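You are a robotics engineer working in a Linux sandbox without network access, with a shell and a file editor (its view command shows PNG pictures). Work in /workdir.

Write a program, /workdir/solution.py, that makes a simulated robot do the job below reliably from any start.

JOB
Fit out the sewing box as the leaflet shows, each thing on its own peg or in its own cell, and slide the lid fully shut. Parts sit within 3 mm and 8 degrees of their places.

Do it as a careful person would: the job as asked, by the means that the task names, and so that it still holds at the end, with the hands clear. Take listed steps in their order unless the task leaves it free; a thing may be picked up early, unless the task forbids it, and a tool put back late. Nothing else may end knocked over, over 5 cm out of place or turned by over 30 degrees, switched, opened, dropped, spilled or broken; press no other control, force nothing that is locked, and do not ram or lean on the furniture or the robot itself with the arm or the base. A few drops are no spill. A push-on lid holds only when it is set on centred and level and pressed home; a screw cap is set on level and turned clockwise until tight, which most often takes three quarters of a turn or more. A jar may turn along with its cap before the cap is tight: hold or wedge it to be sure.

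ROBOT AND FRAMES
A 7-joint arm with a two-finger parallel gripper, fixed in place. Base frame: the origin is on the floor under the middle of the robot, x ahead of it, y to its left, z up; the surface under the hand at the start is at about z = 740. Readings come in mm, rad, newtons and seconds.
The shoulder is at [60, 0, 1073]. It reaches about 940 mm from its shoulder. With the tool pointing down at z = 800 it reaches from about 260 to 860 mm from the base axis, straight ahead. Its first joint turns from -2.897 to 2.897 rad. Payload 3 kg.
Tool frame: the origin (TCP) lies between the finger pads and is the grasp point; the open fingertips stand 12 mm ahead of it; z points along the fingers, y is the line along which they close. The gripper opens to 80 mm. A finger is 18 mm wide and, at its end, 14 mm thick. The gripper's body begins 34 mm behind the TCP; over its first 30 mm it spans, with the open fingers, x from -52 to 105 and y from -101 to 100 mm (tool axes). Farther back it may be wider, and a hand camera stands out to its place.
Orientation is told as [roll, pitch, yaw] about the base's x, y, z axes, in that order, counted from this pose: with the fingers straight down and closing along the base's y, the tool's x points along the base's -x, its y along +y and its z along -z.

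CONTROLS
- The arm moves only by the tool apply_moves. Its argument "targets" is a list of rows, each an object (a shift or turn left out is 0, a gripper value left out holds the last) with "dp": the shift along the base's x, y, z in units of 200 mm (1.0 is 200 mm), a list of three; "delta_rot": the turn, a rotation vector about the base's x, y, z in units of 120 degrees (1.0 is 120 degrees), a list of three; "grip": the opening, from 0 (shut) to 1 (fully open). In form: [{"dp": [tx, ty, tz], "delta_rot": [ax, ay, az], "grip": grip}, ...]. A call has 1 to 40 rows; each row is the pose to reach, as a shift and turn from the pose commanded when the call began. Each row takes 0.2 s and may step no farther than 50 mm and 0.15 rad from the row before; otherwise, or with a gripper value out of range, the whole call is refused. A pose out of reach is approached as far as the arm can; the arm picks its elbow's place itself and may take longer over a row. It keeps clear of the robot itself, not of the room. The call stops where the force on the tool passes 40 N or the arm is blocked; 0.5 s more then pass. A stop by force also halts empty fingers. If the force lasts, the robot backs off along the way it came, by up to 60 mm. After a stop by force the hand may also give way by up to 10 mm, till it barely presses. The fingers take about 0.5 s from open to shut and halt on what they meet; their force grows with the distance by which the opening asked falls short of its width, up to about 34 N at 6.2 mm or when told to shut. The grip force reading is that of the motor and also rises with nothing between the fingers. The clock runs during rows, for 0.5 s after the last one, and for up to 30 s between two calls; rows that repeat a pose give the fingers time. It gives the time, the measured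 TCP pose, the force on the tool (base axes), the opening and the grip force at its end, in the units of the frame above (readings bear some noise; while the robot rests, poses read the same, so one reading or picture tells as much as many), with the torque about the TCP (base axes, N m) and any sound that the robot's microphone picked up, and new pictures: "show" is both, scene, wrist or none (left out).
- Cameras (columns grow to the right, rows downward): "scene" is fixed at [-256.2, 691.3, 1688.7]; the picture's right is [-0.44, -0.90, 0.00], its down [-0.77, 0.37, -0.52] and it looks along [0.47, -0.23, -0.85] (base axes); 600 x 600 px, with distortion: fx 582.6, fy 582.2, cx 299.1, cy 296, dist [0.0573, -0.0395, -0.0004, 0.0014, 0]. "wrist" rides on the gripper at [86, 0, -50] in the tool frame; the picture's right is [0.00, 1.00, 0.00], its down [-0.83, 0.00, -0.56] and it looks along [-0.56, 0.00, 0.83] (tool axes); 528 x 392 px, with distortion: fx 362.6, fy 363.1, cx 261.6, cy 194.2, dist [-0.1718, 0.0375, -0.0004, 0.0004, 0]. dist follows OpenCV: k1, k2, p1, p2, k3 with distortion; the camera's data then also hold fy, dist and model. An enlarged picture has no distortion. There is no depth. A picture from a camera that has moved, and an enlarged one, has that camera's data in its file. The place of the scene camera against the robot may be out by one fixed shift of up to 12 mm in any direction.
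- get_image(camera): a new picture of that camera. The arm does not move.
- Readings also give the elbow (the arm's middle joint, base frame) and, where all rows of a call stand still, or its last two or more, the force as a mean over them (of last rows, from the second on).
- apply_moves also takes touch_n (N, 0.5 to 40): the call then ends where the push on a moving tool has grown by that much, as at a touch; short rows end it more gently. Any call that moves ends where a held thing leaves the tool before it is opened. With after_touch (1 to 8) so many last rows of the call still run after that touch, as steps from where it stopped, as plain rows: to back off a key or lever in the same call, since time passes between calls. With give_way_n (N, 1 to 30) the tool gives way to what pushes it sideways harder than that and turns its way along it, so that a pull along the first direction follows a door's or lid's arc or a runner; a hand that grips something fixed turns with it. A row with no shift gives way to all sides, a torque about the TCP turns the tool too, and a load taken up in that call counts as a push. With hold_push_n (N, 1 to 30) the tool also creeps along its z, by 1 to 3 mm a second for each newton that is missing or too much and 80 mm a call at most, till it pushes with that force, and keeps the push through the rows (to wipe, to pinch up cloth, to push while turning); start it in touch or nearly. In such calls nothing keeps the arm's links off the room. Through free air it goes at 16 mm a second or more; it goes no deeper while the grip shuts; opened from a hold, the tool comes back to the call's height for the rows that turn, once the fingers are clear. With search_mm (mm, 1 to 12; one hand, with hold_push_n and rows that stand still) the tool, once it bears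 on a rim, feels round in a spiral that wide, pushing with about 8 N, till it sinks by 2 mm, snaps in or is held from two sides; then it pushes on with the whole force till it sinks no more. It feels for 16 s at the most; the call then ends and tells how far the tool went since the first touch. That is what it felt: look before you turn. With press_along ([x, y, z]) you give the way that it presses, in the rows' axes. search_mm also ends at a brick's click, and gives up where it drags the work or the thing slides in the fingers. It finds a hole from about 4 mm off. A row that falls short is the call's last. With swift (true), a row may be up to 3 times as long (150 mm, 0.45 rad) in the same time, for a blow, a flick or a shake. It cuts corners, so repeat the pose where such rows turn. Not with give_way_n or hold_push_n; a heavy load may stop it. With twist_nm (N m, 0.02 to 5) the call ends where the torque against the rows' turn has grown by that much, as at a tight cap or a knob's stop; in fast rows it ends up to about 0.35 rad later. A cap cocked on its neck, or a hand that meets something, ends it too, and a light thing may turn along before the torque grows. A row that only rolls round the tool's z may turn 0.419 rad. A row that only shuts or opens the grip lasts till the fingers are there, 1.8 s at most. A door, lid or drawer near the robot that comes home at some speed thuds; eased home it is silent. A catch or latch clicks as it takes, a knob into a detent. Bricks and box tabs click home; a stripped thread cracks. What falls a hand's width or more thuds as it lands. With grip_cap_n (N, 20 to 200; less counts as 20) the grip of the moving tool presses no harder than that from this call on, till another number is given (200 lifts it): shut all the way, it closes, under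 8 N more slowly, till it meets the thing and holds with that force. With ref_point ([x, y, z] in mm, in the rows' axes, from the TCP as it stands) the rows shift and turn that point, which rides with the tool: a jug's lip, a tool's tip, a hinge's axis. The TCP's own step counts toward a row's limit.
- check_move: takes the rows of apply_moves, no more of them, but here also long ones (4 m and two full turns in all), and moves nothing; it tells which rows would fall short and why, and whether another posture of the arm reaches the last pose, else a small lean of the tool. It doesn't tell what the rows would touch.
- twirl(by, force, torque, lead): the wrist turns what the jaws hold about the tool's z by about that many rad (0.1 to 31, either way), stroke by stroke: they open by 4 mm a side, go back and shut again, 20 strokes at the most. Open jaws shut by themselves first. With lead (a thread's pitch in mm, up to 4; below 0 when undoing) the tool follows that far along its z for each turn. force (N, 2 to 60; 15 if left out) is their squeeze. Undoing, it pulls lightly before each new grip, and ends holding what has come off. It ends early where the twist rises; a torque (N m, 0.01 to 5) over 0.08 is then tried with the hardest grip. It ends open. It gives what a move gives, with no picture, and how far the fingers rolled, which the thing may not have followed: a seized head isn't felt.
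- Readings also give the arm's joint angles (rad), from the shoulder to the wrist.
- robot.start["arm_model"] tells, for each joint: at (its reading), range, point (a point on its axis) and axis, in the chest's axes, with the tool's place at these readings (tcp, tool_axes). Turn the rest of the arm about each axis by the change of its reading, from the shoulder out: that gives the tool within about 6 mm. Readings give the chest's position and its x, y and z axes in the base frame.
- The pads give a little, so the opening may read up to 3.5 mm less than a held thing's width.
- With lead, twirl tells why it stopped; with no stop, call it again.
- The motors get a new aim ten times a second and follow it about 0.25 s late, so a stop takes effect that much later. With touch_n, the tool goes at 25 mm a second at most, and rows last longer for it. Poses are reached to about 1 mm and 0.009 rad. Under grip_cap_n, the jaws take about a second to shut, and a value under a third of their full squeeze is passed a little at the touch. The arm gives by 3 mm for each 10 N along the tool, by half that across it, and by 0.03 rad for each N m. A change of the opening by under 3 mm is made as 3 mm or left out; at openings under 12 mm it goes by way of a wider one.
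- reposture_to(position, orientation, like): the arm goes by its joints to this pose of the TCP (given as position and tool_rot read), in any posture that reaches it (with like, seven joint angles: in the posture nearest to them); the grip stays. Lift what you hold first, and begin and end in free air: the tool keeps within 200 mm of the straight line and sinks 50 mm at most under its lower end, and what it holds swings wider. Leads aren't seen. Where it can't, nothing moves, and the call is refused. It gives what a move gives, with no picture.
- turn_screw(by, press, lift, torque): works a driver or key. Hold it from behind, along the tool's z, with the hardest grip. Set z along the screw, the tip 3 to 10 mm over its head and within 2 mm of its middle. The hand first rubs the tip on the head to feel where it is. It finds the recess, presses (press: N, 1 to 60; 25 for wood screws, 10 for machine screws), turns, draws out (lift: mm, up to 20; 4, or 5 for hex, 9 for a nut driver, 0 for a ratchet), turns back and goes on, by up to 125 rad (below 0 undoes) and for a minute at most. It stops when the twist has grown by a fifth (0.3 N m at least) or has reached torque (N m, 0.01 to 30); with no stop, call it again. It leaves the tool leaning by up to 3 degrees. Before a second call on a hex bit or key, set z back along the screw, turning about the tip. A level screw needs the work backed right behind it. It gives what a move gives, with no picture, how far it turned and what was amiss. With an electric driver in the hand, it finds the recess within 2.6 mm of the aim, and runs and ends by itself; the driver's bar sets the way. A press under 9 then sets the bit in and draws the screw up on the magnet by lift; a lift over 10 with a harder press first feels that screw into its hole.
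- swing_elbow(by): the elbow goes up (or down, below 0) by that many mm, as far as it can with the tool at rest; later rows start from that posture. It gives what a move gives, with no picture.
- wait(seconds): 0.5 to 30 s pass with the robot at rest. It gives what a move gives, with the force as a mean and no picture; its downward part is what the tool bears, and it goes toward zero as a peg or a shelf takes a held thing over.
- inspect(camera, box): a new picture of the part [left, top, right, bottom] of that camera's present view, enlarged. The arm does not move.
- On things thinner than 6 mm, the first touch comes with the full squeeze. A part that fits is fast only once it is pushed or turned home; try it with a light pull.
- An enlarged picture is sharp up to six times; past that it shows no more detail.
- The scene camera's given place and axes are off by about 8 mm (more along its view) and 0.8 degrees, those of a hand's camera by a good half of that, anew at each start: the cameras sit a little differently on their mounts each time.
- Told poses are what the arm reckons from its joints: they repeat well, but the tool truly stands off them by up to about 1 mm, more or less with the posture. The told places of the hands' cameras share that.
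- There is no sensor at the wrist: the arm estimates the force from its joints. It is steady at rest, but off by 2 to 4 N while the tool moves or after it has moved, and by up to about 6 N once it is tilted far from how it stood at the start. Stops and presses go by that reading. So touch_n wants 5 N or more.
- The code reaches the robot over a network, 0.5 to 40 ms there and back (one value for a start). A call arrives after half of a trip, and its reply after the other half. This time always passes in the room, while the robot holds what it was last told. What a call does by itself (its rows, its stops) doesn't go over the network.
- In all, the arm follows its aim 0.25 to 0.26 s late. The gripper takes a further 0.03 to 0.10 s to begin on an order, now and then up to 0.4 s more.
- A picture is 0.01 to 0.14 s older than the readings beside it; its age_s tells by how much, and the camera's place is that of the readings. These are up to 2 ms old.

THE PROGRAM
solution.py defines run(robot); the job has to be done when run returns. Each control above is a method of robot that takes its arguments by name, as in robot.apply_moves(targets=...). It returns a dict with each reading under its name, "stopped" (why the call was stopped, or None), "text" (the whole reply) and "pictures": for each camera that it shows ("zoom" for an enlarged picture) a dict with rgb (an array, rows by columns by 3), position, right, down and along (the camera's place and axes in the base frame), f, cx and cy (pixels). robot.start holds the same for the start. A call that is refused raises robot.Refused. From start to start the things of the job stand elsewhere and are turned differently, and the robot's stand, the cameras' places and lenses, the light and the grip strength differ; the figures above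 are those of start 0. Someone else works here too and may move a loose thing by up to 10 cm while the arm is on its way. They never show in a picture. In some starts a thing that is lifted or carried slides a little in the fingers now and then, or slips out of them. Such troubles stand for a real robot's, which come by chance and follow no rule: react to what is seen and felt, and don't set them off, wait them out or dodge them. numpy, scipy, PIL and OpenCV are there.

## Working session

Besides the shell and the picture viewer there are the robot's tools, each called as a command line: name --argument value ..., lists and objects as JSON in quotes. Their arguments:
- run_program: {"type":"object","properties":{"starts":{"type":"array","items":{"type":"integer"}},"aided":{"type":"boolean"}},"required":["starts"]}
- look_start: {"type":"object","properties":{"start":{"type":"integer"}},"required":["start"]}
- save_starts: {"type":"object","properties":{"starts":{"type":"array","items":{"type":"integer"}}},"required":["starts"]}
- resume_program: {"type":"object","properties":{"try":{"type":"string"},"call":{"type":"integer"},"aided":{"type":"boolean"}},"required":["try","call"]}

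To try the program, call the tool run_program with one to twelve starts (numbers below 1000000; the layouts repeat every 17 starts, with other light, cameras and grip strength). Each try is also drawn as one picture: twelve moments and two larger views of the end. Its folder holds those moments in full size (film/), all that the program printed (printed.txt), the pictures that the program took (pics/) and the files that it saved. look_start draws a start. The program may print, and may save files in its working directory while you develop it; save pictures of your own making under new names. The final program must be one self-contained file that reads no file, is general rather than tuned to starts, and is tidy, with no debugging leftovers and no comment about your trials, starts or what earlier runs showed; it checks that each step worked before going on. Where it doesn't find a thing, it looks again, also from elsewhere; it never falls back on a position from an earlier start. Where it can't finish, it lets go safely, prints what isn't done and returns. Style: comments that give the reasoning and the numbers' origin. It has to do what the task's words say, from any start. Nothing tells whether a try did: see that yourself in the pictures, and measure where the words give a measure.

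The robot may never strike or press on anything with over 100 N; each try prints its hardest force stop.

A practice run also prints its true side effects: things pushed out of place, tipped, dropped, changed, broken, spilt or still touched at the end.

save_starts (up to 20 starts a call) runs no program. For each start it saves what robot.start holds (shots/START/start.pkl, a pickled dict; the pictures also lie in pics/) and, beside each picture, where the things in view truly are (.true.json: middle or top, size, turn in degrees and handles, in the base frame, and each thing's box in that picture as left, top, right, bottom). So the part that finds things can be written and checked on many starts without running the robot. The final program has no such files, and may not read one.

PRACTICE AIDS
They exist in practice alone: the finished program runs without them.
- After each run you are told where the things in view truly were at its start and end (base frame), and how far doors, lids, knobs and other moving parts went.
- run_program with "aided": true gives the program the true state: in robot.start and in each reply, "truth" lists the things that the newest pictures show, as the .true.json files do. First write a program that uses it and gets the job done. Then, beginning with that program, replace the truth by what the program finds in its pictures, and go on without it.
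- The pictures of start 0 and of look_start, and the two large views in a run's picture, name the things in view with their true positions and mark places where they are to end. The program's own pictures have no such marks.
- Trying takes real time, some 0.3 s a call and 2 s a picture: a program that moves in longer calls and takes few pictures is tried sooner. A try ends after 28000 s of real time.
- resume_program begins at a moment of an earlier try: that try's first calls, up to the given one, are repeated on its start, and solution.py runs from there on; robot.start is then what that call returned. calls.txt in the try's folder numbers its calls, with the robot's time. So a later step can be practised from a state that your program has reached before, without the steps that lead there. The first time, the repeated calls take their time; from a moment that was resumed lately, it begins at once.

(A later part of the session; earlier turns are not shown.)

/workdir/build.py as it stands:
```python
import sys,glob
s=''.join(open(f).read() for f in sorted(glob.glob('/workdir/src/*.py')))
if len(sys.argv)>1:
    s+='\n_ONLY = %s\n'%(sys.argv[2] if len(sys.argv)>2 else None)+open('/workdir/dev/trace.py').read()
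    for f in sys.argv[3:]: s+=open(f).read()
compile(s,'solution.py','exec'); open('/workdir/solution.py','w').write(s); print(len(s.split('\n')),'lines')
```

run_program --starts '[77,78,79,80,81,82,83,84,85,86,87,88]'

```text
start 77: the program ran to its end; ended at 900 s after 444 calls; force stops 0; side effects: none; picture: runs/037_start77/film.png
truly, at the start (base frame, mm): walnut sewing box middle [460.0, 531.0, 778.0], turned -45.0 degrees; long divider middle [157.0, 780.0, 757.0], turned -123.0 degrees; short divider middle [257.0, 681.0, 772.0], turned 45.0 degrees; short divider middle [292.0, 646.0, 772.0], turned 45.0 degrees; pink silk reel middle [754.0, 344.0, 766.0], turned 14.0 degrees; orange silk reel middle [561.0, 368.0, 766.0], turned -146.0 degrees; green silk reel middle [780.0, 412.0, 757.0], turned -48.0 degrees; purple silk reel middle [731.0, 439.0, 757.0], turned 109.0 degrees; brass thimble middle [612.0, 419.0, 759.0], turned -15.0 degrees; bobbin block middle [220.0, 535.0, 763.0], turned -29.0 degrees; cream bobbin middle [462.0, 240.0, 755.0], turned -38.0 degrees; cream bobbin middle [429.0, 162.0, 746.0], turned 28.0 degrees; cream bobbin middle [536.0, 331.0, 755.0], turned 81.0 degrees; cream bobbin middle [530.0, 75.0, 746.0], turned 162.0 degrees; red pincushion middle [-3.0, 688.0, 758.0], turned -54.0 degrees; round tape measure middle [384.0, 227.0, 758.0], turned 133.0 degrees
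truly, at the end (base frame, mm): walnut sewing box middle [459.0, 532.0, 778.0], turned -45.0 degrees; long divider middle [467.0, 541.0, 771.0], turned -45.0 degrees; short divider middle [413.0, 538.0, 771.0], turned 45.0 degrees; short divider middle [466.0, 486.0, 771.0], turned 45.0 degrees; pink silk reel middle [429.0, 622.0, 771.0], turned 29.0 degrees; orange silk reel middle [459.0, 591.0, 771.0], turned 124.0 degrees; green silk reel middle [489.0, 562.0, 771.0], turned -3.0 degrees; purple silk reel middle [519.0, 533.0, 771.0], turned 138.0 degrees; brass thimble middle [548.0, 502.0, 780.0], turned -90.0 degrees; bobbin block middle [439.0, 512.0, 768.0], turned -45.0 degrees; cream bobbin middle [441.0, 536.0, 778.0], turned -126.0 degrees; cream bobbin middle [415.0, 510.0, 778.0], turned -21.0 degrees; cream bobbin middle [464.0, 515.0, 778.0], turned 142.0 degrees; cream bobbin middle [437.0, 488.0, 778.0], turned 118.0 degrees; red pincushion middle [386.0, 565.0, 772.0], turned -79.0 degrees; round tape measure middle [492.0, 459.0, 763.0], turned -45.0 degrees
Done: all parts are in place and the lid is shut.

start 78: the program ran to its end; ended at 982 s after 460 calls; force stops 0; side effects: none; picture: runs/037_start78/film.png
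truly, at the start (base frame, mm): walnut sewing box middle [460.0, 531.0, 778.0], turned -45.0 degrees; long divider middle [226.0, 795.0, 766.0], turned 25.0 degrees; short divider middle [257.0, 681.0, 772.0], turned 45.0 degrees; short divider middle [292.0, 646.0, 772.0], turned 45.0 degrees; pink silk reel middle [729.0, 387.0, 766.0], turned -77.0 degrees; orange silk reel middle [712.0, 449.0, 752.0], turned -53.0 degrees; green silk reel middle [637.0, 377.0, 766.0], turned 162.0 degrees; purple silk reel middle [779.0, 457.0, 757.0], turned -176.0 degrees; brass thimble middle [662.0, 462.0, 759.0], turned -45.0 degrees; bobbin block middle [217.0, 592.0, 763.0], turned -140.0 degrees; cream bobbin middle [442.0, 153.0, 751.0], turned 157.0 degrees; cream bobbin middle [542.0, 334.0, 755.0], turned -50.0 degrees; cream bobbin middle [490.0, 182.0, 755.0], turned 154.0 degrees; cream bobbin middle [509.0, 99.0, 755.0], turned 124.0 degrees; red pincushion middle [69.0, 626.0, 767.0], turned -166.0 degrees; round tape measure middle [448.0, 238.0, 758.0], turned -94.0 degrees
truly, at the end (base frame, mm): walnut sewing box middle [460.0, 533.0, 778.0], turned -45.0 degrees; long divider middle [469.0, 542.0, 771.0], turned -45.0 degrees; short divider middle [467.0, 488.0, 771.0], turned 45.0 degrees; short divider middle [415.0, 540.0, 771.0], turned 45.0 degrees; pink silk reel middle [430.0, 623.0, 771.0], turned 44.0 degrees; orange silk reel middle [460.0, 593.0, 771.0], turned 132.0 degrees; green silk reel middle [490.0, 563.0, 771.0], turned 71.0 degrees; purple silk reel middle [520.0, 533.0, 771.0], turned -177.0 degrees; brass thimble middle [549.0, 503.0, 780.0], turned -166.0 degrees; bobbin block middle [441.0, 513.0, 768.0], turned 136.0 degrees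; cream bobbin middle [439.0, 489.0, 778.0], turned 53.0 degrees; cream bobbin middle [443.0, 537.0, 778.0], turned -67.0 degrees; cream bobbin middle [465.0, 516.0, 778.0], turned -147.0 degrees; cream bobbin middle [416.0, 510.0, 778.0], turned 107.0 degrees; red pincushion middle [388.0, 566.0, 772.0], turned -41.0 degrees; round tape measure middle [494.0, 461.0, 763.0], turned -45.0 degrees
Done: all parts are in place and the lid is shut.

start 79: the program ran to its end; ended at 1125 s after 550 calls; force stops 0; side effects: none; picture: runs/037_start79/film.png
truly, at the start (base frame, mm): walnut sewing box middle [390.0, 611.0, 778.0], turned -45.0 degrees; long divider middle [152.0, 794.0, 772.0], turned 45.0 degrees; short divider middle [186.0, 760.0, 772.0], turned 45.0 degrees; short divider middle [222.0, 725.0, 772.0], turned 45.0 degrees; pink silk reel middle [575.0, 556.0, 766.0], turned 80.0 degrees; orange silk reel middle [743.0, 437.0, 752.0], turned 127.0 degrees; green silk reel middle [555.0, 493.0, 766.0], turned -168.0 degrees; purple silk reel middle [523.0, 657.0, 752.0], turned -51.0 degrees; brass thimble middle [623.0, 509.0, 759.0], turned -54.0 degrees; bobbin block middle [142.0, 601.0, 763.0], turned -80.0 degrees; cream bobbin middle [513.0, 382.0, 755.0], turned 141.0 degrees; cream bobbin middle [367.0, 344.0, 755.0], turned -91.0 degrees; cream bobbin middle [423.0, 225.0, 755.0], turned 126.0 degrees; cream bobbin middle [243.0, 348.0, 746.0], turned -15.0 degrees; red pincushion middle [26.0, 783.0, 763.0], turned -102.0 degrees; round tape measure middle [478.0, 171.0, 755.0], turned -89.0 degrees
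truly, at the end (base frame, mm): walnut sewing box middle [389.0, 614.0, 778.0], turned -44.0 degrees; long divider middle [398.0, 623.0, 771.0], turned -44.0 degrees; short divider middle [396.0, 568.0, 771.0], turned -134.0 degrees; short divider middle [344.0, 620.0, 771.0], turned 46.0 degrees; pink silk reel middle [359.0, 703.0, 771.0], turned 81.0 degrees; orange silk reel middle [389.0, 674.0, 771.0], turned 59.0 degrees; green silk reel middle [419.0, 645.0, 771.0], turned 135.0 degrees; purple silk reel middle [449.0, 616.0, 771.0], turned 61.0 degrees; brass thimble middle [480.0, 586.0, 780.0], turned -50.0 degrees; bobbin block middle [369.0, 595.0, 768.0], turned 136.0 degrees; cream bobbin middle [372.0, 619.0, 778.0], turned -112.0 degrees; cream bobbin middle [345.0, 592.0, 778.0], turned -169.0 degrees; cream bobbin middle [394.0, 597.0, 778.0], turned -159.0 degrees; cream bobbin middle [367.0, 571.0, 778.0], turned 1.0 degrees; red pincushion middle [317.0, 646.0, 772.0], turned -33.0 degrees; round tape measure middle [424.0, 543.0, 763.0], turned -43.0 degrees
Done: all parts are in place and the lid is shut.

start 80: the program ran to its end; ended at 932 s after 399 calls; force stops 0; side effects: none; picture: runs/037_start80/film.png
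truly, at the start (base frame, mm): walnut sewing box middle [496.0, 496.0, 778.0], turned -45.0 degrees; long divider middle [228.0, 758.0, 764.0], turned 177.0 degrees; short divider middle [292.0, 646.0, 772.0], turned 45.0 degrees; short divider middle [327.0, 610.0, 772.0], turned 45.0 degrees; pink silk reel middle [636.0, 333.0, 766.0], turned 134.0 degrees; orange silk reel middle [671.0, 436.0, 766.0], turned -87.0 degrees; green silk reel middle [587.0, 380.0, 766.0], turned -47.0 degrees; purple silk reel middle [787.0, 429.0, 757.0], turned -81.0 degrees; brass thimble middle [834.0, 271.0, 750.0], turned 111.0 degrees; bobbin block middle [257.0, 541.0, 763.0], turned -47.0 degrees; cream bobbin middle [593.0, 124.0, 755.0], turned 151.0 degrees; cream bobbin middle [513.0, 303.0, 755.0], turned -3.0 degrees; cream bobbin middle [486.0, 172.0, 755.0], turned 88.0 degrees; cream bobbin middle [476.0, 252.0, 755.0], turned -19.0 degrees; red pincushion middle [131.0, 651.0, 765.0], turned 167.0 degrees; round tape measure middle [525.0, 99.0, 758.0], turned -126.0 degrees
truly, at the end (base frame, mm): walnut sewing box middle [496.0, 495.0, 778.0], turned -45.0 degrees; long divider middle [505.0, 504.0, 771.0], turned -45.0 degrees; short divider middle [451.0, 503.0, 771.0], turned -135.0 degrees; short divider middle [503.0, 450.0, 771.0], turned 45.0 degrees; pink silk reel middle [467.0, 585.0, 771.0], turned -152.0 degrees; orange silk reel middle [497.0, 556.0, 771.0], turned -132.0 degrees; green silk reel middle [527.0, 526.0, 771.0], turned -107.0 degrees; purple silk reel middle [556.0, 496.0, 771.0], turned -81.0 degrees; brass thimble middle [563.0, 472.0, 762.0], turned -163.0 degrees; bobbin block middle [477.0, 476.0, 768.0], turned 135.0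 degrees; cream bobbin middle [501.0, 479.0, 778.0], turned -134.0 degrees; cream bobbin middle [474.0, 452.0, 778.0], turned -93.0 degrees; cream bobbin middle [480.0, 501.0, 778.0], turned 70.0 degrees; cream bobbin middle [452.0, 474.0, 778.0], turned -62.0 degrees; red pincushion middle [424.0, 528.0, 772.0], turned -155.0 degrees; round tape measure middle [530.0, 423.0, 763.0], turned -44.0 degrees
Not done: the thimble is not seen in its place; the lid is not shut

start 81: the program ran to its end; ended at 942 s after 451 calls; force stops 0; side effects: none; picture: runs/037_start81/film.png
truly, at the start (base frame, mm): walnut sewing box middle [460.0, 531.0, 778.0], turned -45.0 degrees; long divider middle [222.0, 756.0, 766.0], turned 25.0 degrees; short divider middle [257.0, 681.0, 772.0], turned 45.0 degrees; short divider middle [292.0, 646.0, 772.0], turned 45.0 degrees; pink silk reel middle [615.0, 427.0, 766.0], turned 89.0 degrees; orange silk reel middle [756.0, 329.0, 766.0], turned 73.0 degrees; green silk reel middle [772.0, 476.0, 757.0], turned 152.0 degrees; purple silk reel middle [633.0, 550.0, 757.0], turned -106.0 degrees; brass thimble middle [807.0, 390.0, 750.0], turned 121.0 degrees; bobbin block middle [192.0, 571.0, 763.0], turned 88.0 degrees; cream bobbin middle [555.0, 155.0, 755.0], turned -81.0 degrees; cream bobbin middle [366.0, 219.0, 746.0], turned 15.0 degrees; cream bobbin middle [447.0, 144.0, 749.0], turned -41.0 degrees; cream bobbin middle [515.0, 297.0, 755.0], turned 112.0 degrees; red pincushion middle [35.0, 606.0, 767.0], turned 134.0 degrees; round tape measure middle [489.0, 218.0, 758.0], turned -8.0 degrees
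truly, at the end (base frame, mm): walnut sewing box middle [460.0, 531.0, 778.0], turned -45.0 degrees; long divider middle [469.0, 541.0, 771.0], turned -45.0 degrees; short divider middle [415.0, 539.0, 771.0], turned -135.0 degrees; short divider middle [468.0, 486.0, 771.0], turned 45.0 degrees; pink silk reel middle [431.0, 621.0, 771.0], turned -165.0 degrees; orange silk reel middle [461.0, 592.0, 771.0], turned 88.0 degrees; green silk reel middle [491.0, 562.0, 771.0], turned 137.0 degrees; purple silk reel middle [521.0, 532.0, 771.0], turned -91.0 degrees; brass thimble middle [551.0, 503.0, 780.0], turned 120.0 degrees; bobbin block middle [442.0, 512.0, 768.0], turned -45.0 degrees; cream bobbin middle [466.0, 514.0, 778.0], turned 4.0 degrees; cream bobbin middle [417.0, 510.0, 778.0], turned 4.0 degrees; cream bobbin middle [439.0, 488.0, 778.0], turned 36.0 degrees; cream bobbin middle [444.0, 536.0, 778.0], turned -128.0 degrees; red pincushion middle [388.0, 565.0, 772.0], turned -11.0 degrees; round tape measure middle [493.0, 459.0, 763.0], turned -44.0 degrees
Done: all parts are in place and the lid is shut.

start 82: the program ran to its end; ended at 995 s after 462 calls; force stops 0; side effects: none; picture: runs/037_start82/film.png
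truly, at the start (base frame, mm): walnut sewing box middle [425.0, 566.0, 778.0], turned -45.0 degrees; long divider middle [152.0, 788.0, 766.0], turned -171.0 degrees; short divider middle [221.0, 716.0, 772.0], turned 45.0 degrees; short divider middle [257.0, 681.0, 772.0], turned 45.0 degrees; pink silk reel middle [521.0, 429.0, 766.0], turned -116.0 degrees; orange silk reel middle [758.0, 410.0, 752.0], turned -45.0 degrees; green silk reel middle [676.0, 404.0, 766.0], turned -144.0 degrees; purple silk reel middle [469.0, 679.0, 757.0], turned 30.0 degrees; brass thimble middle [622.0, 549.0, 750.0], turned -72.0 degrees; bobbin block middle [203.0, 598.0, 763.0], turned -93.0 degrees; cream bobbin middle [435.0, 257.0, 755.0], turned -123.0 degrees; cream bobbin middle [361.0, 298.0, 755.0], turned 70.0 degrees; cream bobbin middle [445.0, 373.0, 755.0], turned -13.0 degrees; cream bobbin middle [379.0, 259.0, 755.0], turned -100.0 degrees; red pincushion middle [-19.0, 653.0, 763.0], turned -52.0 degrees; round tape measure middle [497.0, 116.0, 755.0], turned -166.0 degrees
truly, at the end (base frame, mm): walnut sewing box middle [425.0, 568.0, 778.0], turned -45.0 degrees; long divider middle [434.0, 576.0, 771.0], turned -45.0 degrees; short divider middle [432.0, 522.0, 771.0], turned 45.0 degrees; short divider middle [379.0, 574.0, 771.0], turned 45.0 degrees; pink silk reel middle [395.0, 657.0, 771.0], turned 139.0 degrees; orange silk reel middle [425.0, 628.0, 771.0], turned 42.0 degrees; green silk reel middle [455.0, 598.0, 771.0], turned -168.0 degrees; purple silk reel middle [485.0, 569.0, 771.0], turned 45.0 degrees; brass thimble middle [514.0, 539.0, 780.0], turned -116.0 degrees; bobbin block middle [406.0, 548.0, 768.0], turned 135.0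 degrees; cream bobbin middle [408.0, 572.0, 778.0], turned -154.0 degrees; cream bobbin middle [382.0, 545.0, 778.0], turned -5.0 degrees; cream bobbin middle [403.0, 524.0, 778.0], turned -107.0 degrees; cream bobbin middle [430.0, 550.0, 778.0], turned -13.0 degrees; red pincushion middle [353.0, 600.0, 772.0], turned -21.0 degrees; round tape measure middle [459.0, 495.0, 763.0], turned -44.0 degrees
Done: all parts are in place and the lid is shut.

start 83: the program ran to its end; ended at 930 s after 435 calls; force stops 0; side effects: none; picture: runs/037_start83/film.png
truly, at the start (base frame, mm): walnut sewing box middle [651.0, 50.0, 778.0], turned -90.0 degrees; long divider middle [690.0, 333.0, 766.0], turned 92.0 degrees; short divider middle [613.0, 300.0, 772.0], turned 0.0 degrees; short divider middle [613.0, 250.0, 772.0], turned 0.0 degrees; pink silk reel middle [712.0, -107.0, 766.0], turned 49.0 degrees; orange silk reel middle [774.0, -33.0, 757.0], turned -168.0 degrees; green silk reel middle [776.0, -153.0, 757.0], turned -105.0 degrees; purple silk reel middle [850.0, -238.0, 757.0], turned 136.0 degrees; brass thimble middle [735.0, -233.0, 759.0], turned 36.0 degrees; bobbin block middle [410.0, 244.0, 763.0], turned -47.0 degrees; cream bobbin middle [462.0, -241.0, 755.0], turned 95.0 degrees; cream bobbin middle [499.0, -199.0, 755.0], turned 17.0 degrees; cream bobbin middle [426.0, -216.0, 755.0], turned -80.0 degrees; cream bobbin middle [458.0, -295.0, 755.0], turned -132.0 degrees; red pincushion middle [472.0, 330.0, 767.0], turned 7.0 degrees; round tape measure middle [380.0, -321.0, 755.0], turned -57.0 degrees
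truly, at the end (base frame, mm): walnut sewing box middle [651.0, 51.0, 778.0], turned -90.0 degrees; long divider middle [663.0, 52.0, 771.0], turned -90.0 degrees; short divider middle [624.0, 88.0, 771.0], turned 0.0 degrees; short divider middle [624.0, 15.0, 771.0], turned 0.0 degrees; pink silk reel middle [694.0, 135.0, 771.0], turned 68.0 degrees; orange silk reel middle [694.0, 93.0, 771.0], turned 177.0 degrees; green silk reel middle [694.0, 51.0, 771.0], turned -105.0 degrees; purple silk reel middle [694.0, 9.0, 771.0], turned 121.0 degrees; brass thimble middle [694.0, -33.0, 780.0], turned -99.0 degrees; bobbin block middle [623.0, 52.0, 768.0], turned -91.0 degrees; cream bobbin middle [605.0, 67.0, 778.0], turned 126.0 degrees; cream bobbin middle [642.0, 67.0, 778.0], turned 1.0 degrees; cream bobbin middle [604.0, 37.0, 778.0], turned -39.0 degrees; cream bobbin middle [642.0, 36.0, 778.0], turned 138.0 degrees; red pincushion middle [623.0, 125.0, 772.0], turned 77.0 degrees; round tape measure middle [623.0, -24.0, 763.0], turned -89.0 degrees
Done: all parts are in place and the lid is shut.

start 84: the program ran to its end; ended at 1272 s after 557 calls; force stops 0; side effects: none; picture: runs/037_start84/film.png
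truly, at the start (base frame, mm): walnut sewing box middle [528.0, 588.0, 778.0], turned -59.0 degrees; long divider middle [258.0, 750.0, 772.0], turned 45.0 degrees; short divider middle [292.0, 716.0, 772.0], turned 45.0 degrees; short divider middle [327.0, 681.0, 772.0], turned 45.0 degrees; pink silk reel middle [718.0, 521.0, 757.0], turned 114.0 degrees; orange silk reel middle [762.0, 476.0, 752.0], turned -45.0 degrees; green silk reel middle [642.0, 468.0, 766.0], turned -168.0 degrees; purple silk reel middle [788.0, 451.0, 752.0], turned 138.0 degrees; brass thimble middle [798.0, 365.0, 759.0], turned -85.0 degrees; bobbin block middle [245.0, 568.0, 763.0], turned 153.0 degrees; cream bobbin middle [466.0, 271.0, 755.0], turned -33.0 degrees; cream bobbin middle [561.0, 233.0, 755.0], turned 166.0 degrees; cream bobbin middle [415.0, 242.0, 749.0], turned 129.0 degrees; cream bobbin middle [503.0, 288.0, 755.0], turned -38.0 degrees; red pincushion middle [87.0, 801.0, 758.0], turned 142.0 degrees; round tape measure middle [588.0, 144.0, 757.0], turned -166.0 degrees
truly, at the end (base frame, mm): walnut sewing box middle [527.0, 589.0, 778.0], turned -59.0 degrees; long divider middle [538.0, 595.0, 771.0], turned -59.0 degrees; short divider middle [485.0, 606.0, 771.0], turned 31.0 degrees; short divider middle [523.0, 543.0, 771.0], turned 32.0 degrees; pink silk reel middle [520.0, 683.0, 771.0], turned 160.0 degrees; orange silk reel middle [542.0, 647.0, 771.0], turned -50.0 degrees; green silk reel middle [565.0, 611.0, 771.0], turned 118.0 degrees; purple silk reel middle [586.0, 575.0, 771.0], turned -28.0 degrees; brass thimble middle [608.0, 540.0, 780.0], turned -98.0 degrees; bobbin block middle [504.0, 573.0, 768.0], turned 121.0 degrees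; cream bobbin middle [528.0, 570.0, 778.0], turned 57.0 degrees; cream bobbin middle [512.0, 596.0, 778.0], turned -83.0 degrees; cream bobbin middle [496.0, 551.0, 778.0], turned -20.0 degrees; cream bobbin middle [479.0, 577.0, 778.0], turned -57.0 degrees; red pincushion middle [466.0, 639.0, 772.0], turned -146.0 degrees; round tape measure middle [543.0, 511.0, 763.0], turned -58.0 degrees
Not done: the lid is not shut

start 85: the program ran to its end; ended at 855 s after 408 calls; force stops 0; side effects: none; picture: runs/037_start85/film.png
truly, at the start (base frame, mm): walnut sewing box middle [352.0, 571.0, 778.0], turned -45.0 degrees; long divider middle [45.0, 808.0, 757.0], turned -136.0 degrees; short divider middle [147.0, 719.0, 772.0], turned 45.0 degrees; short divider middle [183.0, 684.0, 772.0], turned 45.0 degrees; pink silk reel middle [584.0, 426.0, 766.0], turned -177.0 degrees; orange silk reel middle [483.0, 467.0, 766.0], turned 160.0 degrees; green silk reel middle [521.0, 532.0, 766.0], turned 132.0 degrees; purple silk reel middle [556.0, 488.0, 766.0], turned 133.0 degrees; brass thimble middle [694.0, 485.0, 750.0], turned -154.0 degrees; bobbin block middle [44.0, 526.0, 763.0], turned -111.0 degrees; cream bobbin middle [477.0, 342.0, 755.0], turned -30.0 degrees; cream bobbin middle [364.0, 229.0, 755.0], turned -158.0 degrees; cream bobbin middle [277.0, 282.0, 755.0], turned 14.0 degrees; cream bobbin middle [321.0, 257.0, 755.0], turned 167.0 degrees; red pincushion middle [-68.0, 618.0, 767.0], turned -21.0 degrees; round tape measure middle [465.0, 176.0, 758.0], turned 50.0 degrees
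truly, at the end (base frame, mm): walnut sewing box middle [351.0, 572.0, 778.0], turned -44.0 degrees; long divider middle [360.0, 581.0, 771.0], turned -44.0 degrees; short divider middle [306.0, 579.0, 771.0], turned 46.0 degrees; short divider middle [358.0, 527.0, 771.0], turned 46.0 degrees; pink silk reel middle [321.0, 662.0, 771.0], turned -71.0 degrees; orange silk reel middle [351.0, 632.0, 771.0], turned 116.0 degrees; green silk reel middle [381.0, 603.0, 771.0], turned 164.0 degrees; purple silk reel middle [411.0, 574.0, 771.0], turned 165.0 degrees; brass thimble middle [440.0, 544.0, 780.0], turned 178.0 degrees; bobbin block middle [332.0, 553.0, 768.0], turned 136.0 degrees; cream bobbin middle [330.0, 529.0, 778.0], turned -105.0 degrees; cream bobbin middle [307.0, 551.0, 778.0], turned 175.0 degrees; cream bobbin middle [356.0, 556.0, 778.0], turned 119.0 degrees; cream bobbin middle [334.0, 577.0, 778.0], turned 110.0 degrees; red pincushion middle [278.0, 605.0, 772.0], turned 114.0 degrees; round tape measure middle [385.0, 501.0, 763.0], turned -44.0 degrees
Done: all parts are in place and the lid is shut.

start 86: the program ran to its end; ended at 962 s after 440 calls; force stops 0; side effects: none; picture: runs/037_start86/film.png
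truly, at the start (base frame, mm): walnut sewing box middle [390.0, 460.0, 778.0], turned -45.0 degrees; long divider middle [152.0, 644.0, 772.0], turned 45.0 degrees; short divider middle [186.0, 610.0, 772.0], turned 45.0 degrees; short divider middle [221.0, 575.0, 772.0], turned 45.0 degrees; pink silk reel middle [667.0, 254.0, 766.0], turned -7.0 degrees; orange silk reel middle [661.0, 353.0, 752.0], turned 123.0 degrees; green silk reel middle [796.0, 370.0, 757.0], turned -94.0 degrees; purple silk reel middle [503.0, 504.0, 757.0], turned -151.0 degrees; brass thimble middle [518.0, 311.0, 759.0], turned 33.0 degrees; bobbin block middle [146.0, 499.0, 763.0], turned 142.0 degrees; cream bobbin middle [327.0, 182.0, 755.0], turned -158.0 degrees; cream bobbin middle [235.0, 214.0, 746.0], turned -59.0 degrees; cream bobbin middle [454.0, 198.0, 755.0], turned 127.0 degrees; cream bobbin middle [447.0, 18.0, 755.0], turned -136.0 degrees; red pincushion middle [22.0, 598.0, 767.0], turned -75.0 degrees; round tape measure middle [471.0, 132.0, 758.0], turned 53.0 degrees
truly, at the end (base frame, mm): walnut sewing box middle [388.0, 463.0, 778.0], turned -45.0 degrees; long divider middle [397.0, 471.0, 771.0], turned -45.0 degrees; short divider middle [342.0, 469.0, 771.0], turned 45.0 degrees; short divider middle [395.0, 417.0, 771.0], turned 45.0 degrees; pink silk reel middle [359.0, 552.0, 771.0], turned 68.0 degrees; orange silk reel middle [388.0, 523.0, 771.0], turned 94.0 degrees; green silk reel middle [418.0, 493.0, 771.0], turned -139.0 degrees; purple silk reel middle [448.0, 464.0, 771.0], turned -166.0 degrees; brass thimble middle [478.0, 434.0, 780.0], turned -86.0 degrees; bobbin block middle [369.0, 444.0, 768.0], turned -46.0 degrees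; cream bobbin middle [394.0, 446.0, 778.0], turned -23.0 degrees; cream bobbin middle [345.0, 441.0, 778.0], turned 136.0 degrees; cream bobbin middle [372.0, 468.0, 778.0], turned -108.0 degrees; cream bobbin middle [366.0, 419.0, 778.0], turned -73.0 degrees; red pincushion middle [316.0, 496.0, 772.0], turned -110.0 degrees; round tape measure middle [421.0, 391.0, 763.0], turned -44.0 degrees
Done: all parts are in place and the lid is shut.

start 87: the program ran to its end; ended at 909 s after 434 calls; force stops 0; side effects: none; picture: runs/037_start87/film.png
truly, at the start (base frame, mm): walnut sewing box middle [460.0, 531.0, 778.0], turned -45.0 degrees; long divider middle [190.0, 725.0, 766.0], turned -115.0 degrees; short divider middle [257.0, 681.0, 772.0], turned 45.0 degrees; short divider middle [292.0, 646.0, 772.0], turned 45.0 degrees; pink silk reel middle [601.0, 341.0, 766.0], turned 157.0 degrees; orange silk reel middle [786.0, 407.0, 757.0], turned 26.0 degrees; green silk reel middle [634.0, 424.0, 766.0], turned -128.0 degrees; purple silk reel middle [649.0, 475.0, 766.0], turned -148.0 degrees; brass thimble middle [737.0, 471.0, 750.0], turned 13.0 degrees; bobbin block middle [156.0, 537.0, 763.0], turned -154.0 degrees; cream bobbin middle [270.0, 540.0, 755.0], turned -18.0 degrees; cream bobbin middle [535.0, 257.0, 755.0], turned 69.0 degrees; cream bobbin middle [372.0, 210.0, 749.0], turned -43.0 degrees; cream bobbin middle [534.0, 364.0, 755.0], turned 71.0 degrees; red pincushion middle [66.0, 630.0, 767.0], turned 153.0 degrees; round tape measure middle [421.0, 259.0, 758.0], turned 40.0 degrees
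truly, at the end (base frame, mm): walnut sewing box middle [460.0, 531.0, 778.0], turned -45.0 degrees; long divider middle [469.0, 540.0, 771.0], turned -45.0 degrees; short divider middle [415.0, 538.0, 771.0], turned 45.0 degrees; short divider middle [467.0, 486.0, 771.0], turned -135.0 degrees; pink silk reel middle [431.0, 621.0, 771.0], turned -113.0 degrees; orange silk reel middle [461.0, 591.0, 771.0], turned 70.0 degrees; green silk reel middle [491.0, 562.0, 771.0], turned 141.0 degrees; purple silk reel middle [521.0, 532.0, 771.0], turned -74.0 degrees; brass thimble middle [549.0, 502.0, 780.0], turned -17.0 degrees; bobbin block middle [441.0, 512.0, 768.0], turned 135.0 degrees; cream bobbin middle [466.0, 514.0, 778.0], turned -23.0 degrees; cream bobbin middle [443.0, 536.0, 778.0], turned -165.0 degrees; cream bobbin middle [439.0, 487.0, 778.0], turned -1.0 degrees; cream bobbin middle [417.0, 509.0, 778.0], turned -1.0 degrees; red pincushion middle [388.0, 565.0, 772.0], turned 48.0 degrees; round tape measure middle [494.0, 459.0, 763.0], turned -44.0 degrees
Done: all parts are in place and the lid is shut.

start 88: the program ran to its end; ended at 954 s after 458 calls; force stops 0; side effects: none; picture: runs/037_start88/film.png
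truly, at the start (base frame, mm): walnut sewing box middle [460.0, 531.0, 778.0], turned -45.0 degrees; long divider middle [223.0, 715.0, 772.0], turned 45.0 degrees; short divider middle [257.0, 681.0, 772.0], turned 45.0 degrees; short divider middle [292.0, 646.0, 772.0], turned 45.0 degrees; pink silk reel middle [588.0, 574.0, 757.0], turned 151.0 degrees; orange silk reel middle [720.0, 455.0, 757.0], turned -47.0 degrees; green silk reel middle [787.0, 360.0, 757.0], turned -32.0 degrees; purple silk reel middle [551.0, 620.0, 752.0], turned -37.0 degrees; brass thimble middle [703.0, 373.0, 759.0], turned -127.0 degrees; bobbin block middle [171.0, 512.0, 763.0], turned 73.0 degrees; cream bobbin middle [483.0, 250.0, 755.0], turned 127.0 degrees; cream bobbin middle [550.0, 356.0, 755.0], turned -53.0 degrees; cream bobbin middle [503.0, 302.0, 755.0], turned 71.0 degrees; cream bobbin middle [439.0, 227.0, 755.0], turned -16.0 degrees; red pincushion middle [116.0, 752.0, 758.0], turned -29.0 degrees; round tape measure middle [573.0, 160.0, 758.0], turned 164.0 degrees
truly, at the end (base frame, mm): walnut sewing box middle [460.0, 531.0, 778.0], turned -45.0 degrees; long divider middle [469.0, 540.0, 771.0], turned -45.0 degrees; short divider middle [415.0, 538.0, 771.0], turned -135.0 degrees; short divider middle [467.0, 486.0, 771.0], turned 45.0 degrees; pink silk reel middle [431.0, 621.0, 771.0], turned -163.0 degrees; orange silk reel middle [461.0, 591.0, 771.0], turned -17.0 degrees; green silk reel middle [491.0, 561.0, 771.0], turned 13.0 degrees; purple silk reel middle [520.0, 532.0, 771.0], turned 99.0 degrees; brass thimble middle [550.0, 502.0, 780.0], turned -128.0 degrees; bobbin block middle [440.0, 512.0, 768.0], turned -45.0 degrees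; cream bobbin middle [416.0, 509.0, 778.0], turned 116.0 degrees; cream bobbin middle [464.0, 514.0, 778.0], turned 19.0 degrees; cream bobbin middle [438.0, 487.0, 778.0], turned 133.0 degrees; cream bobbin middle [443.0, 536.0, 778.0], turned -63.0 degrees; red pincushion middle [387.0, 564.0, 772.0], turned -4.0 degrees; round tape measure middle [493.0, 459.0, 763.0], turned -45.0 degrees
Done: all parts are in place and the lid is shut.
```

View /workdir/runs/037_start84/film.png

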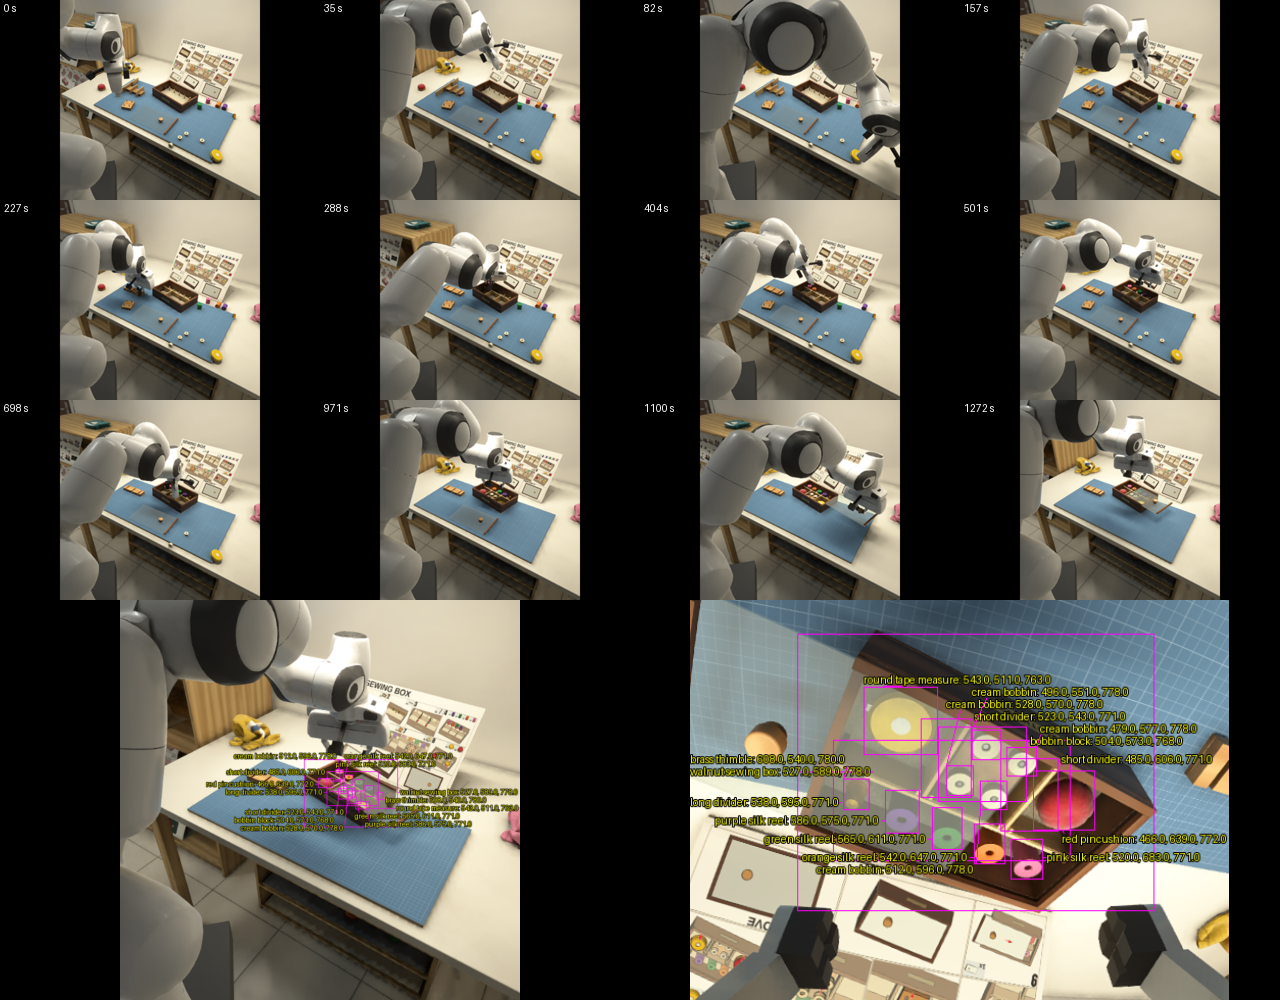

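View /workdir/runs/037_start80/film.png

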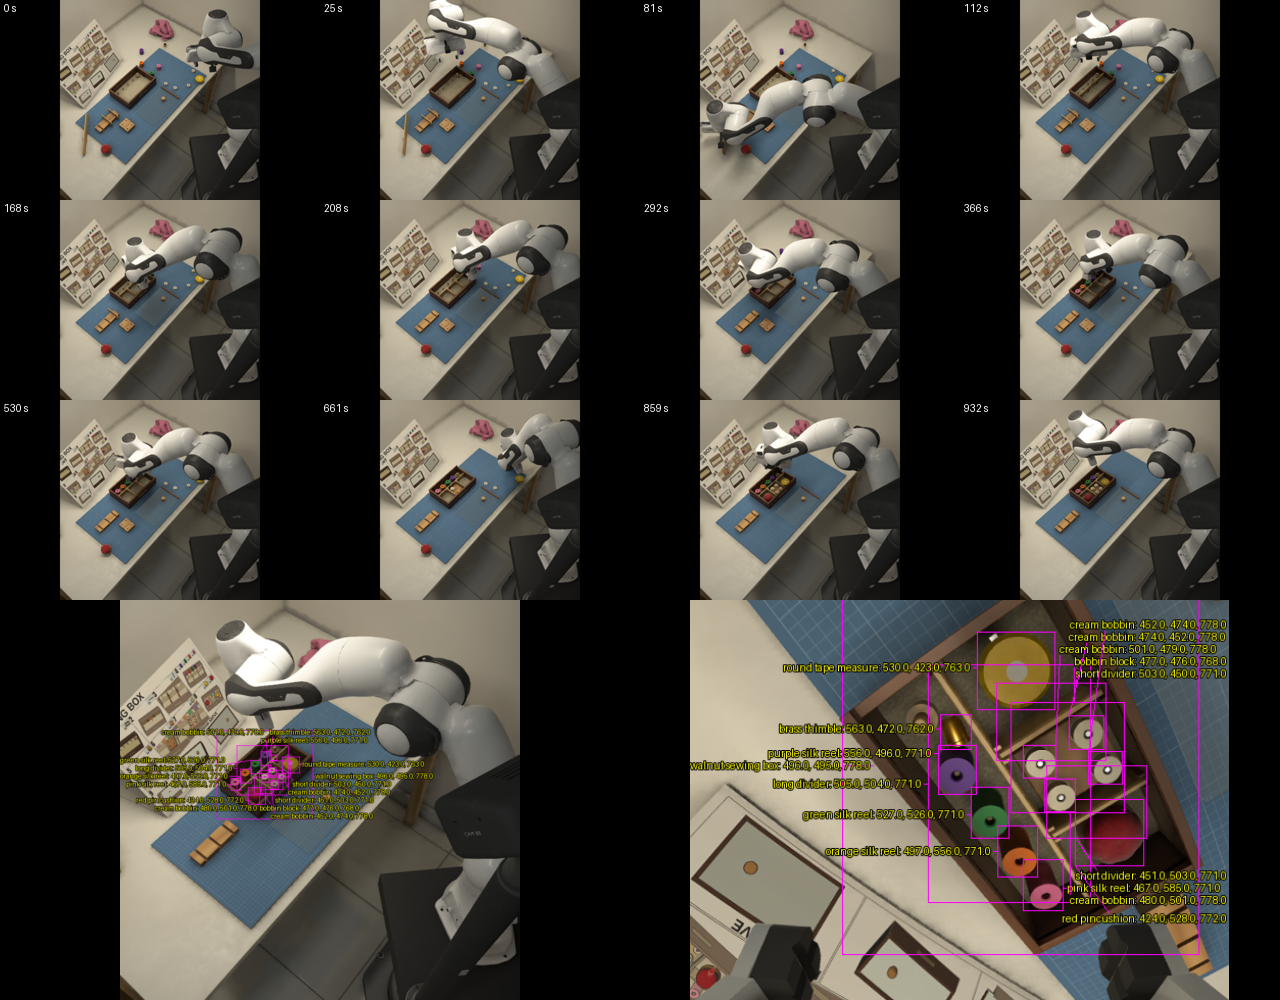

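```bash
cd /workdir; tail -50 runs/037_start84/calls.txt | cut -c1-260; ls runs/037_start84 runs/037_start84/pics | tail -20
```

```text
508 1171.6 s apply_moves
509 1172.5 s apply_moves
510 1181.1 s apply_moves
511 1186.1 s apply_moves
512 1187.6 s apply_moves
513 1190.3 s apply_moves
514 1190.4 s get_image
515 1191.4 s apply_moves
516 1195.9 s apply_moves
517 1196.8 s apply_moves
518 1198.4 s apply_moves
519 1200.4 s apply_moves
520 1200.5 s get_image
521 1204.4 s apply_moves
522 1204.4 s get_image
523 1208.8 s apply_moves
524 1208.8 s get_image
525 1210.2 s apply_moves
526 1210.2 s get_image
527 1211.1 s inspect
528 1215.5 s apply_moves
529 1215.5 s get_image
530 1216.3 s apply_moves
531 1219.9 s apply_moves
532 1220.8 s apply_moves
533 1220.8 s get_image
534 1222.5 s apply_moves
535 1225.2 s apply_moves
536 1225.2 s get_image
537 1226.0 s inspect
538 1227.4 s apply_moves
539 1229.9 s apply_moves
540 1232.6 s apply_moves
541 1232.6 s inspect
542 1235.2 s apply_moves
543 1235.2 s inspect
544 1239.0 s apply_moves
545 1239.0 s inspect
546 1244.7 s apply_moves
547 1245.8 s apply_moves
548 1247.3 s apply_moves
549 1249.3 s apply_moves
550 1249.3 s get_image
551 1250.6 s apply_moves
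552 1250.7 s get_image
553 1267.5 s apply_moves
554 1267.5 s get_image
555 1268.8 s apply_moves
556 1268.8 s get_image
557 1271.8 s apply_moves
584_wrist.json
584_wrist.png
587_wrist.json
587_wrist.png
588_zoom.json
588_zoom.png
593_zoom.json
593_zoom.png
595_zoom.json
595_zoom.png
597_zoom.json
597_zoom.png
602_wrist.json
602_wrist.png
604_wrist.json
604_wrist.png
606_wrist.json
606_wrist.png
608_wrist.json
608_wrist.png
```

```bash
cd /workdir && cp solution.py final_037.py && python3 build.py dev None && cat dev/trace.py | head -120
```

```text
2559 lines


# ======================= development trace (not part of the final program)
import time as _time, pickle as _pickle, traceback as _tb, resource as _res
np.set_printoptions(suppress=True, precision=1, linewidth=200)
_S = {"pics": [], "events": [], "job": None, "truth": [], "clock": 0}
_out = open("trace.txt", "w")
def _say(*a):
    print(f"[{_S['clock']:.0f}s p{len(_S['pics'])}]", *a, file=_out, flush=True)
class _Spy:
    def __init__(self, robot): self.r = robot; self.start = robot.start; self.Refused = robot.Refused
    def __getattr__(self, name):
        def call(**k):
            r = getattr(self.r, name)(**k); _S["clock"] = r.get("clock", _S["clock"])
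            _S["force"] = r.get("ft_force", _S.get("force"))
            if name == "reposture_to" or (name == "swing_elbow" and k["by"] < 0): _say("   POSTURE", name, _S.get("q"), np.degrees(r["joint angles"]).round(), r["position"], r["stopped"])
            if "joint angles" in r: _S["q"] = np.degrees(r["joint angles"]).round()
            for c, p in r.get("pictures", {}).items():
                _S["pics"].append((c, {a: b for a, b in p.items() if a != "rgb"}, _S["job"].arm.opening if _S["job"] else 80))
            if r.get("truth"): _S["truth"] = r["truth"]
            if name == "apply_moves" and (r["stopped"] or "out of reach" in r["text"]):
                _say("   STOP", str(r["stopped"])[:110], r["position"], r["ft_force"], r["gripper_width"], [l[:150] for l in r["text"].split("\n") if "reach" in l or "sound" in l])
            elif name == "apply_moves" and "sound" in r["text"]:
                _say("   ", [l[:150] for l in r["text"].split("\n") if "sound" in l])
            if name == "check_move" and _S.get("cm", 0) < 3: _S["cm"] = _S.get("cm", 0) + 1; _say("check", {a: b for a, b in r.items() if a != "pictures"})
            return r
        return call
def _event(name, part=None, **k):
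    b = _S["job"].bench
    _S["events"].append(dict(name=name, pic=len(_S["pics"]), part=None if part is None else b.parts.index(part), poses=[None if p.pose is None else p.pose.copy() for p in b.parts],
        held=None if b.held is None else b.parts.index(b.held), hold=None if b.hold is None else b.hold.copy(), tool=b.arm.pose.copy(), truth=_S["truth"], **k))
def _true(part):
    key = {"box": "sewing box", "divider holder": "XX", "bobbin": "cream bobbin", "tape measure": "tape"}.get(part.kind.name, part.kind.name.replace(" reel", " silk"))
    ts = [t for t in _S["truth"] if key in t["name"]]
    if not ts or part.pose is None: return ""
    t = min(ts, key=lambda t: norm(part.middle - t["centre"]))
    return f"| est-true {part.middle - t['centre']} tilt {t['tilt']} yaw {t['yaw']}"
def _where(part):
    if part.pose is None: return "NONE"
    return f"{carry(inv(_S['job'].box.pose), part.middle)} tilt {angle(part.pose[:3, 2], Z):.0f} yaw {heading(part.pose[:3, 0]):.0f}"
def _tool(T):
    return f"(tilt {angle(T[:3, 2], -Z):.0f} spin {spin(T):.0f} r {norm((T[:3, 3] - SHOULDER)[:2]):.0f})"
def _wrap(cls, name, after):
    if not hasattr(cls, name): return
    f = getattr(cls, name)
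    def g(self, *a, **k):
        before = _S["job"].bench.hold if _S["job"] else None
        r = f(self, *a, **k); _S["before"] = before; after(self, r, *a); return r
    setattr(cls, name, g)
def _stock(b, r):
    _S["camera"] = (b.camera.error, b.camera.gains, b.camera.table_warmth); _S["clarity"] = b.camera.clarity; _S["board"] = b.board
    _S["extras"] = [[(t.shape.solids, t.pose) for t in ts] for ts in (b.ground, b.leaflet, b.clutter)]
    _say("stock box", b.box.pose[:3, 3], "offset", b.arm.offset, " ".join(_S.pop("sc", [])), f"clarity {b.camera.clarity:.2f}", "leaflet", len(b.leaflet), "missing", [p.kind.name for p in b.parts if p.pose is None]); _event("stock")
_wrap(Bench, "take_stock", _stock)
_wrap(Bench, "fit", lambda b, r, part, *a: _S.setdefault("sc", []).append(f"fit{r[0]:.2f}"))
_wrap(Bench, "find", lambda b, r, part, *a: _S.setdefault("sc", []).append("find" + ",".join(f"{x[0]:.2f}" for x in r[:3])))
def _loc(b, r, part, *a):
    e = part.errors() if r and hasattr(part, "errors") else (99, 0)
    _say("locate", part.kind.name, " ".join(_S.pop("sc", [])[-6:]), _where(part) if e[0] > 9 else f"HOME err {e[0]:.1f} mm {e[1]:.1f} deg {carry(inv(part.home), part.middle) - part.shape.middle}", _true(part)); _event("locate", part)
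_wrap(Bench, "locate", _loc)
_wrap(Job, "choose", lambda j, r, part, *a: _say(f"  plan final={r[1] is part.place}{"" if r[1] in (None, part.place) else " SLOT"} cost {r[0].cost:.1f} grip {r[0].grip.cost:.1f} w {r[0].grip.width} rooms {np.array(r[0].rooms)}", *map(_tool, r[0].tools)))
_wrap(Job, "grasp", lambda j, r, part, *a: (_say("  grasp", r, "opening", j.arm.opening), _event("pick", part)))
def _hold(j, r, view):
    h0, h1, m = _S["before"], j.bench.hold, j.bench.held.shape.middle
    _say(f"  hold {r:.2f} moved {view.tool[:3, :3] @ (carry(h1, m) - carry(h0, m))} turned {np.degrees(rotvec(h0, h1))} w {j.arm.opening}", _true(j.bench.held)); _event("hold", j.bench.held)
_wrap(Job, "measure_hold", _hold)
def _track(b, r, part, views):
    last = _S.get("box"); _S["box"] = b.box.pose
    if not r or (last is not None and norm((last - b.box.pose)[:3, 3]) > 0.9): _say("  track", part.kind.name, r, f"{likeness(part.kind, part.pose, views, b.cover(part)):.2f}", b.box.pose[:3, 3], f"{heading(b.box.pose[:3, 0]):.1f}"); _event("track", part)
_wrap(Bench, "track", _track)
_wrap(Bench, "box_shift", lambda b, r, *a: _say(f"  watch [{norm(r):.1f}] marks", len(b.box_marks(a[0])), len(b.box_marks(a[1])), "force", _S["force"]))
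_wrap(Job, "drag", lambda j, r, part, way: _say("  drag", r, part.kind.name, way))
_wrap(Job, "make_room", lambda j, r, part: _say("  make_room", r))
_fg = find_grip
def find_grip(part, obstacles, shunned, roam):
    g, way = _fg(part, obstacles, shunned, roam)
    _say(f"  search roam {roam} cost {g.cost:.1f} w {g.width:.1f} least {g.least:.1f} way {way @ _S['job'].box.pose[:3, :3]}", _tool(part.pose @ g.pose)); return g, way
def _seat(j, r, part, views):
    sc = " ".join(_S.pop("sc", [])[-3:]); e = part.errors()
    if part.pose is None: _say("seat NONE", part.kind.name)
    elif len(views) < 3 or not r or not part.is_home(): _say("seat" if len(views) < 3 else "reseat", part.kind.name, sc, f"s{likeness(part.kind, part.pose, views, j.bench.cover(part)):.2f}", "HOME" if r else "NOT", f"err {e[0]:.1f} mm {e[1]:.1f} deg {carry(inv(part.home), part.middle) - part.shape.middle}", _true(part))
    _event("seat", part)
_wrap(Job, "is_seated", _seat)
_wrap(Bench, "find_tab", lambda b, r, part, *a: _say("  tab", r, _where(part), _true(part)))
_wrap(Job, "lid_depth", lambda j, r: _say(f"  lid depth {r:.1f}", carry(inv(j.lid_pose(0)), j.lid.pose[:3, 3]), np.degrees(rotvec(j.lid_pose(0), j.lid.pose))))
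_wrap(Job, "recheck", lambda j, r: (_say("recheck", " ".join(_S.pop("sc", [])), [f"{p.errors()[0]:.1f}" for p in j.steps]), _event("recheck")))
_let = Job.let_go
def _let_go(self, *a):
    part = self.bench.held; P = self.arm.pose @ self.bench.hold
    _say("  let go" if a[0] else "  DROPPED", "off home", carry(inv(part.home), carry(P, part.shape.middle)) - part.shape.middle if hasattr(part, "home") else "", "force", _S["force"], "q", np.degrees(self.arm.joints).round().astype(int)[[2,4,5]]); _event("let", part)
    return _let(self, *a)
Job.let_go = _let_go
_init = Job.__init__
def _new(self, robot):
    _init(self, robot); _S["job"] = self
    if _ONLY is not None: self.steps = [p for i, p in enumerate(self.steps) if i in _ONLY]
Job.__init__ = _new
_run = run
def run(robot):
    try:
        _run(_Spy(robot))
    except Exception:
        _say(_tb.format_exc()); print(_tb.format_exc()[-600:])
    finally:
        u = _res.getrusage(_res.RUSAGE_SELF); _say(f"end cpu {u.ru_utime:.0f}s mem {u.ru_maxrss / 1000:.0f} MB")
        _S.pop("job"); _pickle.dump(_S, open("trace.pkl", "wb"))
```

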